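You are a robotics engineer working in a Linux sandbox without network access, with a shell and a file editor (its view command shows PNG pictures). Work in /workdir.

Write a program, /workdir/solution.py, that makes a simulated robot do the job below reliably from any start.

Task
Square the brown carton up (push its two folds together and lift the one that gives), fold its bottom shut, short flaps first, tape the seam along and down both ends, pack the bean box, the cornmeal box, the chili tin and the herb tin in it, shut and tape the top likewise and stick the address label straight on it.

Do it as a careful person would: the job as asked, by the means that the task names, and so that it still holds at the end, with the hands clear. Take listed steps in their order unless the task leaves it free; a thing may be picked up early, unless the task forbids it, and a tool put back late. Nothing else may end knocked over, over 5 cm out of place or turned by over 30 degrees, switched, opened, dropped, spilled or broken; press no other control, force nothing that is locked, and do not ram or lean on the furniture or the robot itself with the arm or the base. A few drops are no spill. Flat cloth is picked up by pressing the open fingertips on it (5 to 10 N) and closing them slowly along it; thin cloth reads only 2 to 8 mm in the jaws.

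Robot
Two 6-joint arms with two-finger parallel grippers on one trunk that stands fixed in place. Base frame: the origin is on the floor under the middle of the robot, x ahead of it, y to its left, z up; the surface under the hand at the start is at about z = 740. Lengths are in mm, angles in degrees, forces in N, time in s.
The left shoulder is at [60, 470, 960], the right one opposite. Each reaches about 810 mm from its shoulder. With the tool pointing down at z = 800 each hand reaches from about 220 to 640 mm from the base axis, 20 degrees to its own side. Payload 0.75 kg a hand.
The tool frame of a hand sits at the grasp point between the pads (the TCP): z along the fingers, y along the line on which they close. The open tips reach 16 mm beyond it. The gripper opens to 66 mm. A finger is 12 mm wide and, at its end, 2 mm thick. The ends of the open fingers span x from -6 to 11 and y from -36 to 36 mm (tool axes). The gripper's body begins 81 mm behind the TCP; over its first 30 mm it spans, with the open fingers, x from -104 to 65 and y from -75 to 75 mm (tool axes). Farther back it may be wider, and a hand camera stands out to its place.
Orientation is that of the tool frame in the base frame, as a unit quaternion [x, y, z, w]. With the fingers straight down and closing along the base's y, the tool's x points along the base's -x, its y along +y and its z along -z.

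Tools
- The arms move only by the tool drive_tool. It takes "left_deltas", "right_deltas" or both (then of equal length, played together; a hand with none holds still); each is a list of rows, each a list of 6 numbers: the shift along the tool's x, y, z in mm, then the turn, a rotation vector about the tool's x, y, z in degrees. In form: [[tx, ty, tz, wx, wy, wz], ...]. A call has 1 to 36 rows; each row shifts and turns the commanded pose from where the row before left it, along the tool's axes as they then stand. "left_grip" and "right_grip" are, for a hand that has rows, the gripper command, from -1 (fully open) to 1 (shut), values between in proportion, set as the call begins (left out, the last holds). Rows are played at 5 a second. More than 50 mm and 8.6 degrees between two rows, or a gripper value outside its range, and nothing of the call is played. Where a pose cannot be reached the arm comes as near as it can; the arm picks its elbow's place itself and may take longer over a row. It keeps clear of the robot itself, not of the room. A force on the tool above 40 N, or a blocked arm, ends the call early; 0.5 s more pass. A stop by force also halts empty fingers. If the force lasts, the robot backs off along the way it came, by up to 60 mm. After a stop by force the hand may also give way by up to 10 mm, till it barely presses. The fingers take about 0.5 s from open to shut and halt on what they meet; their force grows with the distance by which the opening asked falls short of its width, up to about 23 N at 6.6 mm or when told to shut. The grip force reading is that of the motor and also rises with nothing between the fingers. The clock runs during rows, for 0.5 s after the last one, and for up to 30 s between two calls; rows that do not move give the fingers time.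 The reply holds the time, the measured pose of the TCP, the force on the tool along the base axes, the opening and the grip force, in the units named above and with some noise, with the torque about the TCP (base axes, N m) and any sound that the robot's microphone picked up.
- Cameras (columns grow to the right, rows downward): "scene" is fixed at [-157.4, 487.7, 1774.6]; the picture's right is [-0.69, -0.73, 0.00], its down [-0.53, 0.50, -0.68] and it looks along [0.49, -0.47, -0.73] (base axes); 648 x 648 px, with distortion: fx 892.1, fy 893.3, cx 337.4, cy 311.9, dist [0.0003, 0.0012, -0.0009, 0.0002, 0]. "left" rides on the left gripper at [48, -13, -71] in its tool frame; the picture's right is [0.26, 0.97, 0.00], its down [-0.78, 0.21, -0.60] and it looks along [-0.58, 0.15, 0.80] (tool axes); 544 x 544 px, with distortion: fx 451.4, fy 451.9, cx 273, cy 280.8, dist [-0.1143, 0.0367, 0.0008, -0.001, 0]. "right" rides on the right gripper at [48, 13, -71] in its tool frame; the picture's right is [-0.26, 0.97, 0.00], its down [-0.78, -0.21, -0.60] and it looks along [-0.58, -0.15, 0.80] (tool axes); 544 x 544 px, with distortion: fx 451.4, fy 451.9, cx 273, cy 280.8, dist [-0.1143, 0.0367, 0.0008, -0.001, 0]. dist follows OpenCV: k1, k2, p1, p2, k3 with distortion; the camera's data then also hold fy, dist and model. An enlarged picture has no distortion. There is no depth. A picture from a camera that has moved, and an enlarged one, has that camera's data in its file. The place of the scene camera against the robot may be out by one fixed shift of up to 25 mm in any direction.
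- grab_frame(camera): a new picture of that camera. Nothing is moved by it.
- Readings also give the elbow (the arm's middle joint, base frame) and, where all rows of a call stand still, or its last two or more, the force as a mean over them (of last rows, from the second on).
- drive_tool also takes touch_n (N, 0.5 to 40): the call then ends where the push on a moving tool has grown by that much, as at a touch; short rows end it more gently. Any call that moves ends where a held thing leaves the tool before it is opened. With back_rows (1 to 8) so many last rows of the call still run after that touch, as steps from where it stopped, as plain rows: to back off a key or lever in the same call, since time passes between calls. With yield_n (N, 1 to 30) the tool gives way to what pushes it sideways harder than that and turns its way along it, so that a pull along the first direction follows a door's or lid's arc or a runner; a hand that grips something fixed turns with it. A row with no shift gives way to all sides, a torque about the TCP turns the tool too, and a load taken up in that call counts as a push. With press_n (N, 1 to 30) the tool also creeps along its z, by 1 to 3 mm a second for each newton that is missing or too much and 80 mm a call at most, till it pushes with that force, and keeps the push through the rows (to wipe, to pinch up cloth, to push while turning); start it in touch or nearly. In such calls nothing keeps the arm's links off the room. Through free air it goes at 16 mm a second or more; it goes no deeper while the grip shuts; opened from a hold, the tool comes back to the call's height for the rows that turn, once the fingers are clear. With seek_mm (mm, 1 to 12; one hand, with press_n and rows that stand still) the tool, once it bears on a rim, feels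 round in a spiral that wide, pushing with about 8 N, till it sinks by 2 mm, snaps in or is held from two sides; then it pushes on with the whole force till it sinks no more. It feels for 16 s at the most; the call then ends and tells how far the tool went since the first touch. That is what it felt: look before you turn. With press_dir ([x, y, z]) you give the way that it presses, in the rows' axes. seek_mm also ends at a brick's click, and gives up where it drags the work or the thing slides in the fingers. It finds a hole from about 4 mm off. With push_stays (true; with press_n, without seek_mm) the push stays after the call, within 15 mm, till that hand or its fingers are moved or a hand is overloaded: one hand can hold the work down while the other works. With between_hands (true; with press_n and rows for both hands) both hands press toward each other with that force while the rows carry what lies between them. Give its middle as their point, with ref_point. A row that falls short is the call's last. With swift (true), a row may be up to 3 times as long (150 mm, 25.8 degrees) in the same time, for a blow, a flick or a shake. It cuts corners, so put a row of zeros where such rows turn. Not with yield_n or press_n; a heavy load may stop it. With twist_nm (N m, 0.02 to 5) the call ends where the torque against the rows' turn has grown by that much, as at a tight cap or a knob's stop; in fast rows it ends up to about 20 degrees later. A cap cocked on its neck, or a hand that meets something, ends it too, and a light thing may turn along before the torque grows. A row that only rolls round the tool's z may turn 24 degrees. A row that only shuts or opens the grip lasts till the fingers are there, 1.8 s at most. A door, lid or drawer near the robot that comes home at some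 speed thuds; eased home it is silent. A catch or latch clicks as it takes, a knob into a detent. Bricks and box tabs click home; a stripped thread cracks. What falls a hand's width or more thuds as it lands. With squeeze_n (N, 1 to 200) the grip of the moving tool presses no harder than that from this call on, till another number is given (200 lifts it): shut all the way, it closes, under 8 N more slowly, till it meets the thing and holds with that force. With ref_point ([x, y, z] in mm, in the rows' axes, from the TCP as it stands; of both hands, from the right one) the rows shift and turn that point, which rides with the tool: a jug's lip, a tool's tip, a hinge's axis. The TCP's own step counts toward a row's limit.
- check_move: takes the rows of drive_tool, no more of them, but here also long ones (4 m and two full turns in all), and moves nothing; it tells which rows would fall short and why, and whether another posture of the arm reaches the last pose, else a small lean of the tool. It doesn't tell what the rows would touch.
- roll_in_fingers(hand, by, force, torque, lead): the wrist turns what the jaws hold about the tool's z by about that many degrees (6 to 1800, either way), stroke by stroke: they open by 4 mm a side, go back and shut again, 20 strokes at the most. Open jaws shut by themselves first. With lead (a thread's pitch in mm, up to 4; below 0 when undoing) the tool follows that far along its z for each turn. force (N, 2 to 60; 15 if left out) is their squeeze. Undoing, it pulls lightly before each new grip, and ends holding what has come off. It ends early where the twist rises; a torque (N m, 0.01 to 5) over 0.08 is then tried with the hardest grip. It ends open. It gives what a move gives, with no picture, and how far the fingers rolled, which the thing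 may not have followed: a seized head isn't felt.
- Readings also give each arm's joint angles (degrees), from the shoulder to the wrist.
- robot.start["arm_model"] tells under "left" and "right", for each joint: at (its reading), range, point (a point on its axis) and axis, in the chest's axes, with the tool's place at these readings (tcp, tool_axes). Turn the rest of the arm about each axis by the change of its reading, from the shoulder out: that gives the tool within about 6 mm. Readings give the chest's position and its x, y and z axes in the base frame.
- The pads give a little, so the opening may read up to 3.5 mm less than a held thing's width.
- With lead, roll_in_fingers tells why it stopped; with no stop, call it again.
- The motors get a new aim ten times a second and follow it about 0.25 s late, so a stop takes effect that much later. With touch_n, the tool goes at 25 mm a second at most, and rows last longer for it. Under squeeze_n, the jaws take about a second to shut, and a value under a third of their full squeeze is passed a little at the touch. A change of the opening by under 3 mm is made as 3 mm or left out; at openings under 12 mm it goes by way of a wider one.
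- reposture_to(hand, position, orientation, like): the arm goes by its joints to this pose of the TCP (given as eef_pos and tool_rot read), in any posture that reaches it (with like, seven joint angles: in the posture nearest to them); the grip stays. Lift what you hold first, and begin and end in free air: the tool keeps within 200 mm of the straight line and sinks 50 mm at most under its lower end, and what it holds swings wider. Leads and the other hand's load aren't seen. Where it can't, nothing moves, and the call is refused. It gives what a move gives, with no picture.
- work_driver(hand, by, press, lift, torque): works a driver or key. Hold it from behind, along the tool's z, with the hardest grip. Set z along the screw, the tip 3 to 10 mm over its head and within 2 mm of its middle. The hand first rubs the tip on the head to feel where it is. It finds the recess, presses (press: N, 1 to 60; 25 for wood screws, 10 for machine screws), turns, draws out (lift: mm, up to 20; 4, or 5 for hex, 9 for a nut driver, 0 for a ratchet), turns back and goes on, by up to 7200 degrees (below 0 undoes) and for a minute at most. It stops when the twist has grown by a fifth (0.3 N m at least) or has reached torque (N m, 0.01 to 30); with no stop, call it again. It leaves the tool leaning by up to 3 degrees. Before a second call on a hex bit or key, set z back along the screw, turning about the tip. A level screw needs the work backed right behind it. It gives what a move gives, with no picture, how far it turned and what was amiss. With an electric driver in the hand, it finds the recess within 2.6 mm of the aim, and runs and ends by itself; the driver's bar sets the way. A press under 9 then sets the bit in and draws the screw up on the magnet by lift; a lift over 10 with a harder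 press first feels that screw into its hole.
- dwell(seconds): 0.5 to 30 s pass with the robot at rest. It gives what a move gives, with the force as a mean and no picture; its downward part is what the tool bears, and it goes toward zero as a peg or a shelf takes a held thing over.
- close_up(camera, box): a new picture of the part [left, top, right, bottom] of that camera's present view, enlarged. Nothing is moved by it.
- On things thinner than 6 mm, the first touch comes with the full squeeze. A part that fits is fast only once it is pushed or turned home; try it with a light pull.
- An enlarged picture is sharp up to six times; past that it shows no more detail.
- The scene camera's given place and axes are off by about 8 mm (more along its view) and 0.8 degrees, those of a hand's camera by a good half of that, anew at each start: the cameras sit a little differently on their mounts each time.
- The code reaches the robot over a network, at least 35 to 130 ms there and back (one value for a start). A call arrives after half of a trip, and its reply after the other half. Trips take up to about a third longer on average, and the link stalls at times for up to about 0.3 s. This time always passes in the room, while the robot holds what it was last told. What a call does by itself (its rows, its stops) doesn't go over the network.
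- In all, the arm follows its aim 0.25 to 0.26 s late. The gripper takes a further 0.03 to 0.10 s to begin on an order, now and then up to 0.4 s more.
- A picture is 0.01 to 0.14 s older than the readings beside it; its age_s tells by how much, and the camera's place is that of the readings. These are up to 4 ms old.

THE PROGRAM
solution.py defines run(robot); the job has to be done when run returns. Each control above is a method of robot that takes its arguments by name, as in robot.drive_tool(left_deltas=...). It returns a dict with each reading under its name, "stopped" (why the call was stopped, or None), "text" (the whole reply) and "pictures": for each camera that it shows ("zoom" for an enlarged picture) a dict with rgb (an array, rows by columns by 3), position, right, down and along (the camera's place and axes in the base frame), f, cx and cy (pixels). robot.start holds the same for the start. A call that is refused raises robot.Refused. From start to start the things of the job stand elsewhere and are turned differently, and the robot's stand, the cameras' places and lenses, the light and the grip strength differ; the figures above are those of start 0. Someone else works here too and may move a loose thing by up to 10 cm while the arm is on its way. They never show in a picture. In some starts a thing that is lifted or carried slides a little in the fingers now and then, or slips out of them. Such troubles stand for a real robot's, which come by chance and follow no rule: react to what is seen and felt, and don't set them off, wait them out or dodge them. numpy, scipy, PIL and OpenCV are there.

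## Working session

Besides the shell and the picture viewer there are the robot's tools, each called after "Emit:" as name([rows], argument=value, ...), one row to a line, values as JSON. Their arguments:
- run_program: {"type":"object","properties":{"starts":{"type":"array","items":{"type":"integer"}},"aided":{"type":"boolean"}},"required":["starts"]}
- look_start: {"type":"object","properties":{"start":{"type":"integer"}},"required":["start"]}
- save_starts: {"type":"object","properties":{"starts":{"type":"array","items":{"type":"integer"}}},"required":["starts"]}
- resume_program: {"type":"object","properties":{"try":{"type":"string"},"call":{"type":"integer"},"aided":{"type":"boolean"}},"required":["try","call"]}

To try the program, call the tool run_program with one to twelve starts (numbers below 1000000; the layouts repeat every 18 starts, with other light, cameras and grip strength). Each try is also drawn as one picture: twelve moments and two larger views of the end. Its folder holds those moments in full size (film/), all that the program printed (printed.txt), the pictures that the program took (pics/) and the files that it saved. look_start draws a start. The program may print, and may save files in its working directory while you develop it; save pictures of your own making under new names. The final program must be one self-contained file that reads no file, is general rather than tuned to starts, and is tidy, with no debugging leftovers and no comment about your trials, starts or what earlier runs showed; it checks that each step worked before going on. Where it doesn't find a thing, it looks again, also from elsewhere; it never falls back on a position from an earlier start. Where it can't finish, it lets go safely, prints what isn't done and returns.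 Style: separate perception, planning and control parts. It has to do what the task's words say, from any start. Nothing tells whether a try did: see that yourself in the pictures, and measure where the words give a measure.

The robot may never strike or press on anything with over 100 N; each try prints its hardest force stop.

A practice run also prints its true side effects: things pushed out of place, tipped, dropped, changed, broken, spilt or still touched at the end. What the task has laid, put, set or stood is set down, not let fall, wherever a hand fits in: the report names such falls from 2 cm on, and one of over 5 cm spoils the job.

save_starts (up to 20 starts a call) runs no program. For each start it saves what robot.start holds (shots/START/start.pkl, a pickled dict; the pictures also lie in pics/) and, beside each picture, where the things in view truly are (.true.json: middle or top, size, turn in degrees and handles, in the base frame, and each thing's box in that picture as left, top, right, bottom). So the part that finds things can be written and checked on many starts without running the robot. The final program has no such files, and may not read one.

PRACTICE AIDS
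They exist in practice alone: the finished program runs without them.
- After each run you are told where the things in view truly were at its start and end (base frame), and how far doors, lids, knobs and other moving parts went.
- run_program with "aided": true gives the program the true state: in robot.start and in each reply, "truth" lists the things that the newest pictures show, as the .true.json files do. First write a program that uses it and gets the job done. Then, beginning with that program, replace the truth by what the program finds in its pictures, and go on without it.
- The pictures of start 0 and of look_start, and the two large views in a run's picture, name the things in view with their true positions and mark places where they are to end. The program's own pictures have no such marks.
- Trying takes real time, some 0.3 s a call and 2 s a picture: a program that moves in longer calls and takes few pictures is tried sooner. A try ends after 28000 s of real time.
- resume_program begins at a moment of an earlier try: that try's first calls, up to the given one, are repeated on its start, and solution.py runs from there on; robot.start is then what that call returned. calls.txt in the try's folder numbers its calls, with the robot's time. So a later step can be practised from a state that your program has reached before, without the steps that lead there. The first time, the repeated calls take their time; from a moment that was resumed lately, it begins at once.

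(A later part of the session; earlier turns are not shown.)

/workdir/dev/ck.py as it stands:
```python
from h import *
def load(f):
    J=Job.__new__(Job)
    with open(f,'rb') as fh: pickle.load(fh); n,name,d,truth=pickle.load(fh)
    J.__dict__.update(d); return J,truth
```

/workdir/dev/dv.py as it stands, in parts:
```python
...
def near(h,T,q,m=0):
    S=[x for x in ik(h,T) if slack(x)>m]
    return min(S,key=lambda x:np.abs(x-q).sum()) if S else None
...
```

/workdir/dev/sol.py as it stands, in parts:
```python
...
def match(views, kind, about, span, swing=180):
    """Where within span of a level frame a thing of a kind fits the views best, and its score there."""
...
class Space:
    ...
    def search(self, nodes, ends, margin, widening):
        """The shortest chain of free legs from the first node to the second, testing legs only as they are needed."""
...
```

```bash
cd /workdir; cat > dev/t_tstat.py <<'E'
import glob,re,sys
far=[];near=[]
for f in sorted(glob.glob('/workdir/runs/1*_start*/log.txt')):
    run=f.split('/')[-2]
    if run[:3]<sys.argv[1]: continue
    st='';buf=[]
    for l in open(f):
        m=re.search(r'before (\d\d)',l)
        if m: st=m.group(1)
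        m=re.match(r'\s+at (-?\d+) slant (-?\d+) rock (-?\d+) tcp \[(.*?)\] roller \[(.*?)\] tilt (-?\d+) yaw (-?\d+) e \[(.*?)\]',l)
        if m: buf.append((int(m[2]),int(m[3]),list(map(int,m[4].split())),list(map(int,m[5].split())),int(m[6]),int(m[7])))
        m=re.match(r'\s+roll (\w)(.*)',l)
        if m:
            n=m[2].count('R')
            if m[1]=='F' and len(buf)>1: far.append((buf[0][3][1],run[:3]+run[9:],st,n,buf[0][0],buf[0][2][2],buf[1][3][1],buf[0][4],buf[1][4]))
            if m[1]=='N' and len(buf)>1: near.append((st,buf[1][3][1],run[:3]+run[9:],n,buf[0][0],buf[1][0],buf[0][5],buf[1][5],buf[0][3][1],buf[0][3][2],buf[1][3][2],buf[0][1],buf[1][1]))
            buf=[]
print('far: y0 run step rips slant depth y1 tilt0 tilt1')
print(' | '.join(' '.join(map(str,r)) for r in sorted(far)))
print('near: step y1 run rips slant0 slant1 yaw0 yaw1 y0 z0 z1 rock0 rock1')
print(' | '.join(' '.join(map(str,r)) for r in sorted(near)))
E
./py dev/t_tstat.py 104
```

```text
far: y0 run step rips slant depth y1 tilt0 tilt1
-25 10960 13 0 24 -6 -22 6 6 | -13 10424 06 0 28 -9 -16 3 3 | -10 10840 06 4 30 -19 -11 1 1 | -5 10837 06 4 30 -9 -7 0 1 | -5 10845 13 6 31 -13 -5 0 0 | -4 10434 13 4 30 -6 -6 1 1 | -4 10843 06 4 31 -8 -3 0 0 | -4 10843 13 5 30 -9 -6 0 0 | -3 10432 06 4 31 -13 -7 0 0 | -3 10845 06 4 32 -15 -5 -1 0 | -3 10960 13 4 31 -6 -3 0 0 | -2 10850 13 5 32 -12 -4 -1 -1 | -2 10968 13 5 32 -12 -3 -1 -1 | -1 10428 13 5 32 -9 -4 -1 -1 | -1 10836 06 4 32 -7 -3 -1 0 | -1 10837 13 4 31 -6 -3 -1 1 | -1 10839 06 4 31 -10 -1 0 0 | -1 10853 06 4 33 -6 1 -2 -3 | -1 10956 06 4 33 -11 -2 -2 -2 | -1 10968 06 4 32 -11 -4 -1 -1 | 0 10427 13 5 33 -14 -3 -3 -3 | 0 10846 06 4 32 -6 0 -1 -1 | 1 10960 06 4 33 -7 -1 -2 -2 | 1 10970 06 4 32 -7 3 -1 -2 | 2 10434 06 4 33 -9 0 -2 -3 | 2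 10959 06 4 31 -8 1 0 0 | 4 10420 06 4 34 -10 4 -3 -3 | 4 10433 06 4 33 -15 3 -2 -2 | 4 10433 13 5 33 -15 3 -2 -2 | 4 10848 06 3 34 -11 1 -3 -3 | 4 10850 06 4 34 -13 -1 -3 -2 | 4 10964 06 4 33 -7 4 -3 -3 | 5 10420 13 4 34 -9 3 -4 -3 | 5 10427 06 4 34 -13 4 -4 -4 | 5 10970 13 5 33 -8 3 -2 -2 | 6 10435 06 4 34 -9 5 -3 -3 | 6 10839 13 5 34 -11 7 -4 -4 | 7 10846 13 5 34 -8 5 -3 -3 | 7 10956 13 5 35 -10 5 -4 -4 | 8 10428 06 4 34 -7 8 -3 -4 | 8 10836 13 4 34 -4 10 -3 -3 | 9 10418 06 4 34 -7 7 -3 -3 | 9 10424 06 4 34 -7 7 -4 -4 | 9 10432 13 5 34 -12 2 -4 -2 | 9 10853 13 5 36 -5 8 -5 -5 | 9 10958 06 4 35 -17 6 -4 -4 | 10 10959 13 4 35 -5 10 -4 -4 | 12 10959 06 0 35 -5 14 -4 -4 | 15 10958 13 2 36 -16 12 -5 -5 | 16 10848 13 2 36 -8 10 -5 -5 | 17 10839 06 0 36 -6 17 -5 -5 | 18 10970 13 0 35 -4 14 -5 -4 | 19 10839 06 0 37 -8 17 -7 -6
near: step y1 run rips slant0 slant1 yaw0 yaw1 y0 z0 z1 rock0 rock1
06 -19 10845 2 28 23 -4 -8 -7 -23 -11 8 8 | 06 -17 10848 1 26 23 -8 -11 -9 -36 -28 13 16 | 06 -14 10850 1 28 24 -6 -10 -4 -31 -27 11 16 | 06 -13 10424 1 27 24 -6 -9 -5 -31 -33 10 11 | 06 -12 10432 4 29 25 -4 -7 -1 -27 -31 10 11 | 06 -11 10435 2 29 26 -5 -7 -3 -34 -30 10 10 | 06 -10 10427 4 28 27 -5 -6 -6 -27 -30 10 11 | 06 -10 10853 4 29 26 -6 -9 -1 -30 -25 9 11 | 06 -9 10956 3 29 27 -4 -6 -1 -31 -29 10 13 | 06 -5 10964 3 29 27 -6 -8 -1 -42 -32 15 18 | 06 -4 10958 4 29 26 -3 -6 1 -28 -24 9 11 | 06 -4 10960 4 29 26 -4 -6 3 -29 -22 10 10 | 06 -2 10970 4 29 28 -4 -5 1 -30 -26 11 14 | 06 -1 10840 4 28 24 -5 -7 2 -24 -10 8 9 | 06 0 10843 4 29 25 -5 -8 7 -25 -10 9 9 | 06 0 10846 4 29 27 -5 -8 7 -31 -27 10 13 | 06 0 10968 4 29 25 -5 -8 8 -29 -10 10 9 | 06 1 10428 4 30 27 -4 -7 7 -30 -34 11 12 | 06 1 10433 4 29 28 -3 -5 5 -28 -31 11 12 | 06 1 10837 4 30 27 -4 -6 10 -25 -23 10 11 | 06 1 10839 4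 29 25 -6 -9 8 -25 -12 8 9 | 06 1 10956 4 31 28 -4 -6 3 -31 -25 11 12 | 06 2 10434 2 30 28 -3 -5 6 -32 -34 11 12 | 06 3 10418 3 31 29 -3 -4 5 -39 -44 14 15 | 06 3 10845 2 29 28 -4 -5 5 -10 12 5 -1 | 06 3 10850 4 30 27 -4 -6 7 -29 -12 11 10 | 06 4 10836 4 33 30 0 -3 14 -24 -24 9 10 | 06 5 10959 4 30 27 -3 -6 9 -18 -11 7 9 | 06 6 10848 4 29 27 -5 -7 7 -28 -12 11 12 | 06 9 10420 4 33 31 2 -2 17 -23 -31 8 11 | 06 14 10418 1 34 32 1 -2 16 -30 -37 11 13 | 06 15 10435 1 34 32 1 -1 19 -21 -27 7 9 | 06 16 10418 0 34 32 0 -3 16 -29 -38 11 14 | 06 18 10418 0 35 33 0 -3 21 -30 -35 12 13 | 06 18 10418 0 35 33 1 -2 24 -29 -38 12 13 | 06 18 10418 0 35 33 2 -1 22 -26 -36 10 13 | 06 18 10418 0 35 33 3 0 22 -25 -36 10 13 | 06 18 10418 0 36 33 3 -1 24 -23 -36 9 13 | 06 19 10418 0 34 33 -1 -2 18 -29 -38 11 13 | 06 19 10418 0 34 33 0 -2 20 -31 -36 12 14 | 06 19 10418 0 35 33 2 -2 25 -24 -33 10 12 | 06 19 10418 0 35 33 2 -2 25 -23 -35 9 13 | 06 19 10418 0 35 33 2 -1 24 -25 -37 9 13 | 06 19 10418 0 35 34 2 -1 22 -25 -38 9 13 | 06 20 10418 0 35 33 1 -2 27 -26 -32 9 13 | 06 20 10418 0 35 34 1 -1 26 -25 -35 10 13 | 06 21 10418 0 34 34 0 -2 25 -25 -34 9 13 | 06 21 10418 0 35 33 1 -2 27 -23 -33 9 13 | 06 21 10418 0 35 34 0 -3 21 -29 -38 11 14 | 06 21 10418 0 36 34 2 -2 28 -24 -36 10 13 | 06 21 10418 0 36 34 2 -1 27 -25 -37 9 13 | 06 21 10418 0 36 34 4 0 26 -26 -37 10 13 | 06 22 10418 0 36 34 1 -2 27 -25 -36 10 13 | 06 23 10418 0 34 33 -1 -3 20 -32 -37 12 14 | 06 23 10418 0 36 34 1 -2 26 -24 -37 10 13 | 06 23 10418 0 36 34 3 -1 28 -26 -37 10 14 | 06 23 10418 0 36 35 3 0 26 -25 -35 10 13 | 06 23 10418 0 36 35 3 0 28 -25 -39 10 14 | 06 24 10418 0 35 34 1 -2 25 -27 -36 11 13 | 06 24 10418 0 36 34 2 -2 26 -23 -38 9 14 | 06 24 10418 0 36 34 2 -2 28 -26 -34 10 13 | 06 24 10418 0 37 34 3 0 28 -24 -27 9 11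 | 06 25 10418 0 36 35 2 -1 27 -24 -36 10 14 | 06 25 10418 0 36 35 4 0 30 -24 -37 10 13 | 06 26 10418 0 36 35 3 -1 29 -25 -38 10 14 | 06 26 10418 0 37 35 2 0 32 -24 -28 9 11 | 06 50 10435 0 37 36 -3 -5 45 -87 -91 30 33 | 06 51 10435 0 38 36 -4 -7 48 -84 -88 29 33 | 13 -14 10845 2 28 23 -2 -5 -5 -23 -11 9 7 | 13 -9 10428 2 29 26 -2 -5 1 -31 -37 10 13 | 13 -9 10846 1 29 25 -3 -7 4 -34 -27 12 15 | 13 -7 10420 5 30 27 -1 -4 4 -33 -32 11 11 | 13 -6 10850 4 30 26 -1 -6 3 -29 -27 10 14 | 13 -5 10433 4 30 27 0 -3 2 -28 -31 10 11 | 13 -5 10839 4 29 26 -2 -5 -1 -28 -26 9 12 | 13 -4 10968 4 30 27 -1 -3 2 -28 -23 10 11 | 13 -3 10843 4 30 28 -1 -3 1 -29 -25 10 11 | 13 -3 10853 4 31 28 -1 -4 4 -30 -25 10 12 | 13 -2 10432 4 31 27 0 -3 6 -28 -29 10 11 | 13 -2 10434 5 30 27 -1 -3 4 -31 -31 10 12 | 13 -2 10960 5 31 29 0 -2 5 -32 -27 11 12 | 13 -1 10836 3 30 26 0 -2 6 -15 8 6 0 | 13 1 10956 4 31 28 -1 -3 4 -32 -25 11 13 | 13 1 10970 3 30 27 0 -2 4 -15 7 7 1 | 13 2 10848 4 32 29 -1 -4 7 -37 -22 14 15 | 13 3 10837 3 31 28 -1 -2 5 -15 8 6 1 | 13 4 10958 3 29 28 -1 -3 5 -21 -21 8 12 | 13 5 10959 4 31 29 -1 -3 7 -23 -22 9 10 | 13 7 10427 4 33 33 2 1 10 -23 -28 9 10
```

```bash
cd /workdir; cat parts/50_routes.py; sed -n '1,105p' parts/40_views.py; cat dev/ed.py; grep -n "GOODS_HEIGHT\|GOODS_WIDTH\|WIDTHS\|KINDS\|GOODS\[" parts/*.py | cut -c1-70
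```

```text
# ======================================================================================================================
# Planning: room for the arms
# ======================================================================================================================

class Space:
    """The free room of one arm among blocks and beside the other arm."""

    MARGIN = 22.0

    def __init__(self, arm, blocks, other=None, opening=None):
        self.arm, self.blocks = arm, blocks
        self.tool = arm.tool_balls(opening)
        self.other = None if other is None else other.chain.balls(other.q, other.tool_balls())

    def clearances(self, postures):
        centres, radii = self.arm.chain.balls(postures, self.tool)
        room = np.min([block.distance(centres) for block in self.blocks], 0)
        room[:, :Chain.SHOULDER_BALLS] = np.inf
        if self.other is not None:
            others, sizes = self.other[0][0], self.other[1]
            squares = np.sum(centres ** 2, -1)[..., None] + np.sum(others ** 2, -1) - 2 * centres @ others.T
            room = np.minimum(room, (np.sqrt(np.maximum(squares, 0)) - sizes - 8).min(-1))
        return (room - radii).min(-1)

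    def rate(self, poses, enough=MARGIN):
        """How well a run of tool poses can be done: the least of clearance and joint slack, capped at enough."""
        postures = [self.arm.chain.solve(pose) for pose in poses]
        least = min(map(slack, postures))
        if least < 0 or np.abs(np.diff(postures, axis=0)).max(initial=0) > 130:
            return -1000.0
        reach = min(200 - q[2] for q in postures), min(q[2] - 22 for q in postures)
        return min(enough, 3 * least, 3 * min(reach), self.clearances(postures).min())

    def route(self, goal):
        """Postures to go through, by the joints, from the arm's aim to a goal posture.

        Near its ends a route may be as tight as they are. Where no roomy one is found, a tighter one has to do.
        """
        start, chain = self.arm.q, self.arm.chain
        ends = self.clearances([start, goal])
        nodes = [start, goal]
        for q, rise, back in itertools.product((start, goal), (0, 40, 110, 200), (0, 25, 60)):
            nodes.append(chain.solve(chain.pose(q).ahead(-back).moved(Z * rise)) if rise or back else None)
        chance = np.random.default_rng(0)
        for margin, widening in ((self.MARGIN, 0.08),) * 2 + ((self.MARGIN, 0.035),) * 2 + ((16, 0.02), (12, 0.01), (8, 0)):
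            for share, spread in zip(np.clip(chance.uniform(-0.2, 1.2, 25), 0, 1), chance.uniform(0.3, 1.4, 25)):
                stray = chance.normal(size=6) * (22, 18, 18, 30, 22, 35) - 18 * np.eye(6)[1]
                nodes.append(start + share * (goal - start) + spread * stray)
            nodes = nodes[:2] + [q for q in nodes[2:] if slack(q) > 2 and q[4] > 0]
            way = self.search(np.array(nodes), ends, margin, widening)
            if way is not None:
                return way
        raise Trouble(f"no free way for the {self.arm.hand} arm")

    def search(self, nodes, ends, margin, widening):
        """The shortest chain of free legs from the first node to the second, testing legs only as they are needed."""
        weights = vec(8, 8, 7, 3, 3.5, 1.5)
        lengths = norm((nodes[:, None] - nodes) * weights)

        def free(postures):
            away = norm((postures[:, None] - nodes[:2]) * weights)
            return self.clearances(postures) >= np.minimum(margin, (ends - 2 + widening * away).min(1))

        usable = free(nodes)
        costs, passed = (lengths + 60) * np.outer(usable, usable), set()
        for _ in range(400):
            total, before = dijkstra(costs, indices=1, return_predecessors=True)
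            if not np.isfinite(total[0]):
                return None
            way = [0]
            while way[-1] != 1:
                way.append(before[way[-1]])
            for a, b in zip(way, way[1:]):
                if (a, b) not in passed and not free(np.linspace(nodes[a], nodes[b], int(lengths[a, b] / 16) + 2)).all():
                    costs[a, b] = costs[b, a] = 0
                    break
                passed.add((a, b))
            else:
                return list(nodes[way[1:]])
        return None
# ======================================================================================================================
# Perception: pictures, and the calibration of arms and cameras from them
# ======================================================================================================================

class View:
    """A hand camera's picture, freed of distortion, with the posture that it was taken in."""

    HUES = {"brown": (5, 0.42, 0.8), "yellow": (17, 0.7, 4), "red": (-24, 0.55, 1.5), "blue": (183, 0.6, 1.5),
            "green": (130, 0.3, 1)}

    def __init__(self, picture, hand, joints, opening):
        self.hand, self.joints, self.opening = hand, joints, opening
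        self.focal = vec(picture["f"], picture.get("fy", picture["f"]))
        self.centre = vec(picture["cx"], picture["cy"])
        matrix = np.array([[self.focal[0], 0, self.centre[0]], [0, self.focal[1], self.centre[1]], [0, 0, 1]])
        self.rgb = cv2.undistort(np.ascontiguousarray(picture["rgb"]), matrix, vec(*picture.get("dist", [0] * 5)))
        self.size, self.cast, self.tints = len(self.rgb), np.zeros(2), {}
        camera = Pose(picture["position"], axes(picture["along"], x=picture["right"]))
        self.on_tool = Chain(hand).pose(joints).inv() @ camera
        self.place(Chain(hand).pose(joints), Pose(), 3)

    def place(self, tool, mount, margin=1):
        """Sets the camera's frame from the tool's, and marks what the fingers leave open."""
        self.pose = tool @ self.on_tool @ mount
        self.open = np.ones(self.rgb.shape[:2], np.float32)
        for side in (-1, 1):
            finger = [(x + sign * margin, side * (self.opening / 2 + y), z + margin) for xs, ys, z in
                      (((-5, 11), (-margin, 4), 17), ((-27, 27), (-margin, 23), -42), ((-20, 20), (-margin, 25), -60))
                      for x, sign in zip(xs, (-1, 1)) for y in ys]
            self.fill(self.open, tool @ finger, 0)

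    def hide(self, centres, radii):
        """Marks what balls cover as not open."""
        depths = (centres - self.pose.p) @ self.pose.z
        for pixel, depth, radius in zip(self.project(centres), depths, radii):
            if depth > radius and np.abs(pixel).max() < 3000:
                cv2.circle(self.open, pixel.astype(int).tolist(), int(1.1 * radius * self.focal[0] / depth), 0, -1)

    def camera(self, chain, offsets, mount):
        return chain.pose(self.joints + offsets) @ self.on_tool @ mount

    def chroma(self):
        """Warmth and greenness of each pixel, less the camera's cast."""
        red, green, blue = np.moveaxis(np.log(cv2.GaussianBlur(self.rgb.astype(np.float32), (0, 0), 0.7) + 8), 2, 0)
        return np.stack([red - blue, green - (red + blue) / 2], 2) - self.cast

    def tint(self, name):
        """How much of a hue, or of brightness, each pixel has, from 0 to 1."""
        if name not in self.tints:
            if name == "bright":
                strength = self.rgb.min(2) / np.percentile(self.rgb.min(2), 99)
            else:
                angle, full, purity = self.HUES[name]
                chroma = self.chroma()
                along, across = np.moveaxis(chroma @ rot(Z, angle)[:2, :2], 2, 0)
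                strength = (along - purity * np.abs(across)) / full
                if name == "brown":
                    strength = np.maximum(strength, self.glaring_card(chroma))
            self.tints[name] = np.clip(strength, 0, 1).astype(np.float32)
        return self.tints[name]

    def glaring_card(self, chroma):
        """How much like card the pixels are whose red is overexposed: undecided, or more by their green against blue."""
        return np.clip((self.rgb[..., 0] - 236.0) / 10, 0, 1) * np.maximum(chroma @ vec(0.5, 1) / 0.18, 0.29)

    def project(self, points):
        local = (np.asarray(points) - self.pose.p) @ self.pose.R
        return local[..., :2] / np.maximum(local[..., 2:], 5) * self.focal + self.centre

    def rays(self, pixels):
        flat = (np.asarray(pixels, float) - self.centre) / self.focal
        return unit(np.concatenate([flat, np.ones_like(flat[..., :1])], -1) @ self.pose.R.T)

    def at_height(self, pixels, z):
        rays = self.rays(pixels)
        return self.pose.p + rays * (z - self.pose.p[2]) / np.minimum(rays[..., 2:], -1e-3)

    def fill(self, image, points, value=1):
        """Paints the convex hull of points into an image of any scale."""
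        scale = len(image) / self.size
        pixels = np.clip((self.project(points) + 0.5) * scale - 0.5, -3000, 3000)
        cv2.fillConvexPoly(image, cv2.convexHull(np.round(pixels * 8).astype(np.int32)), value, shift=3)

    def sample(self, image, pixels):
        """An image's values at pixels; 0 outside it."""
        return ndimage.map_coordinates(image, [pixels[..., 1], pixels[..., 0]], order=1, output=float)

    def sees(self, points):
        return self.sample(self.open, self.project(points)) > 0.99


def feature_tracks(views):
    """Marks seen in three views or more: arrays of view number, mark number and place on the unit image plane."""
    sift, places, looks = cv2.SIFT_create(1200, contrastThreshold=0.02, enable_precise_upscale=True), [], []
    for view in views:
        keys, found = sift.detectAndCompute(cv2.cvtColor(view.rgb, cv2.COLOR_RGB2GRAY), view.open.astype(np.uint8))
        found = np.ones((0, 128), np.float32) if found is None else found
        places.append((np.reshape([key.pt for key in keys], (-1, 2)) - view.centre) / view.focal)
        looks.append(np.sqrt(found / found.sum(1, keepdims=True)))
    pairs = []
    for a, b in itertools.combinations([n for n in range(len(views)) if len(places[n]) > 20], 2):
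        likeness = looks[a] @ looks[b].T
        i, j = np.arange(len(likeness)), likeness.argmax(1)
        best, mutual = likeness[i, j], likeness.argmax(0)[j] == i
        likeness[i, j] = 0
import re
def sub(f,a,b,n=1):
    s=open(f).read(); assert a in s,(f,a); open(f,'w').write(s.replace(a,b,n))
def block(f,start,end,new):
    s=open(f).read(); i=s.index(start); j=s.index(end,i) if end else len(s); open(f,'w').write(s[:i]+new+s[j:])
parts/30_things.py:100:GOODS_HEIGHT, GOODS_WIDTH, LABEL_HEIGHT, GUN_HE
parts/30_things.py:106:        if length == GOODS_WIDTH:
parts/30_things.py:107:            return circle(GOODS_WIDTH / 2 - ins
parts/30_things.py:108:        return rectangle(length / 2 - inset, GO
parts/30_things.py:111:    block = (-length / 2, -GOODS_WIDTH / 2, 0),
parts/30_things.py:112:    return Kind([block], marks, 0 if length == 
parts/30_things.py:136:KINDS = {**GOODS, "label": LABEL, "tape gun": G
parts/30_things.py:137:WIDTHS = {**dict.fromkeys(GOODS, GOODS_WIDTH), 
parts/30_things.py:156:        blocks += [block for name, spot in self
parts/45_finding.py:53:    rises = (0, GOODS_HEIGHT, LABEL_HEIGHT) if 
parts/45_finding.py:55:    spot, score = max((match(views, KINDS[name]
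parts/45_finding.py:56:    return spot if score > KINDS[name].least el
parts/55_moves.py:24:    return tip_at(vec(along, 0, GOODS_HEIGHT - de
parts/55_moves.py:177:    return [goods_grasp(turn, slant, 15) for sla
parts/55_moves.py:184:    return carton.pose @ edge @ level(0, side * 
parts/57_choices.py:76:    kind, now = GOODS[name], scene.spots[name]
parts/57_choices.py:78:    rim = rectangle(length, width, GOODS_HEIGHT
parts/57_choices.py:100:    return [goods_grasp(turn, slant, 20, along
parts/57_choices.py:109:    if GOODS[name].period:
parts/57_choices.py:111:        skews = [BASE.turned(axis, angle, Z * 
parts/57_choices.py:124:            for ((hand, skew, grasp), roll), t
parts/65_skills.py:106:        tops = marks[np.abs(marks[:, 2] - TABLE
parts/65_skills.py:107:        rise = Z * (np.median(tops) - TABLE - G
parts/65_skills.py:116:        for name, kind in KINDS.items():
parts/65_skills.py:131:        middle = np.mean([points.mean(0) for _,
parts/65_skills.py:139:        spot = find([view], KINDS[name], self.s
parts/65_skills.py:165:            self.arms[hand].load, self.arms[han
parts/65_skills.py:169:        body = blocks_of(GOODS[name], grasp.inv
parts/65_skills.py:183:        if not -8 < self.hands.opening(hand) - 
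parts/70_job.py:70:        return gap_between(blocks_of(GOODS[name], s
parts/70_job.py:572:                missing = [name for name in missin
```

```bash
cd /workdir; cat parts/10_geometry.py | sed -n '1,135p' | grep -n "def \|class " ; sed -n '1,111p' parts/20_arm.py | grep -n -A6 "def solve\|LIMITS\|def slack" | head -70; cat dev/t_tint.py | head -20
```

```text
8:def vec(*parts):
12:def norm(v):
16:def unit(v):
21:def sind(angle):
25:def cosd(angle):
29:def heading(v):
33:def wrap(angle, period=360.0):
37:def rot(axis, angle):
45:def rotvec(matrix):
49:def from_rotvec(v):
53:def axes(z, x=None, y=None):
61:def lean(toward, angle):
66:class Pose:
69:    def __init__(self, p=(0, 0, 0), R=None):
73:    def __matmul__(self, other):
83:    def inv(self):
86:    def moved(self, shift):
89:    def ahead(self, distance):
92:    def turned(self, axis, angle, about=None):
97:    def blend(self, other, share):
100:    def gap(self, other):
106:def level(x, y, z, yaw=0.0):
110:def nudge(six):
115:class Box:
118:    def __init__(self, frame, low, high):
122:    def distance(self, points):
127:    def corners(self):
130:    def balls(self, size=18):
41:    def solve(self, pose, bend=1):
42-        """The elbow-up posture for a tool pose with the wrist bent one way; None out of reach."""
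43-        span = pose.p - pose.z * self.TOOL - self.shoulder
44-        length = norm(span)
45-        if not 60 < length < self.UPPER + self.FORE - 1:
46-            return None
47-        slant = np.degrees(np.arccos(span[2] / length))
--
90:def slack(q):
91-    """Degrees to the nearest joint limit, or to the straight wrist where the arm loses a freedom."""
92-    if q is None:
93-        return -np.inf
94-    return min((q - JOINT_RANGE[:, 0]).min(), (JOINT_RANGE[:, 1] - q).min(), abs(q[4]) - 6, q[2] - 20)
95-
96-
"""t_tint.py run checkpoint-glob tint files...: pictures with their tint"""
from h import *
import ck,glob
def views_of(run,files,J=None):
    J=J or ck.load(sorted(glob.glob(f'runs/{run}/ck_*'))[0])[0]; out=[]
    for f in files:
        d=pickle.load(open(f if '/' in f else glob.glob(f'runs/{run}/{f}*.pkl')[0],'rb')); H=J.hands; H.reply=d['r']
        class Rb:
            def grab_frame(s,camera): return {'pictures':{camera:d['pic']}}
        H.robot=Rb()
        for h,a in H.arms.items(): a.opening=H.opening(h)
        v=J.snap(d['cam']); v.truth={t['name']:t for t in d['truth'] or []}; v.time=d['r']['time']; out.append(v)
    return out
if __name__=='__main__':
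    vs=views_of(sys.argv[1],sys.argv[3:]); rows=[]
    rows=[np.hstack([v.rgb[...,::-1] for v in vs]),np.hstack([np.repeat((255*v.tint(sys.argv[2])*(0.4+0.6*v.open)).astype(np.uint8)[...,None],3,2) for v in vs])]
    im=np.vstack(rows); cv2.imwrite('pics/a.jpg',cv2.resize(im,None,fx=min(1,1500/im.shape[1]),fy=min(1,1500/im.shape[1]),interpolation=cv2.INTER_AREA)); print([v.cast for v in vs])
```

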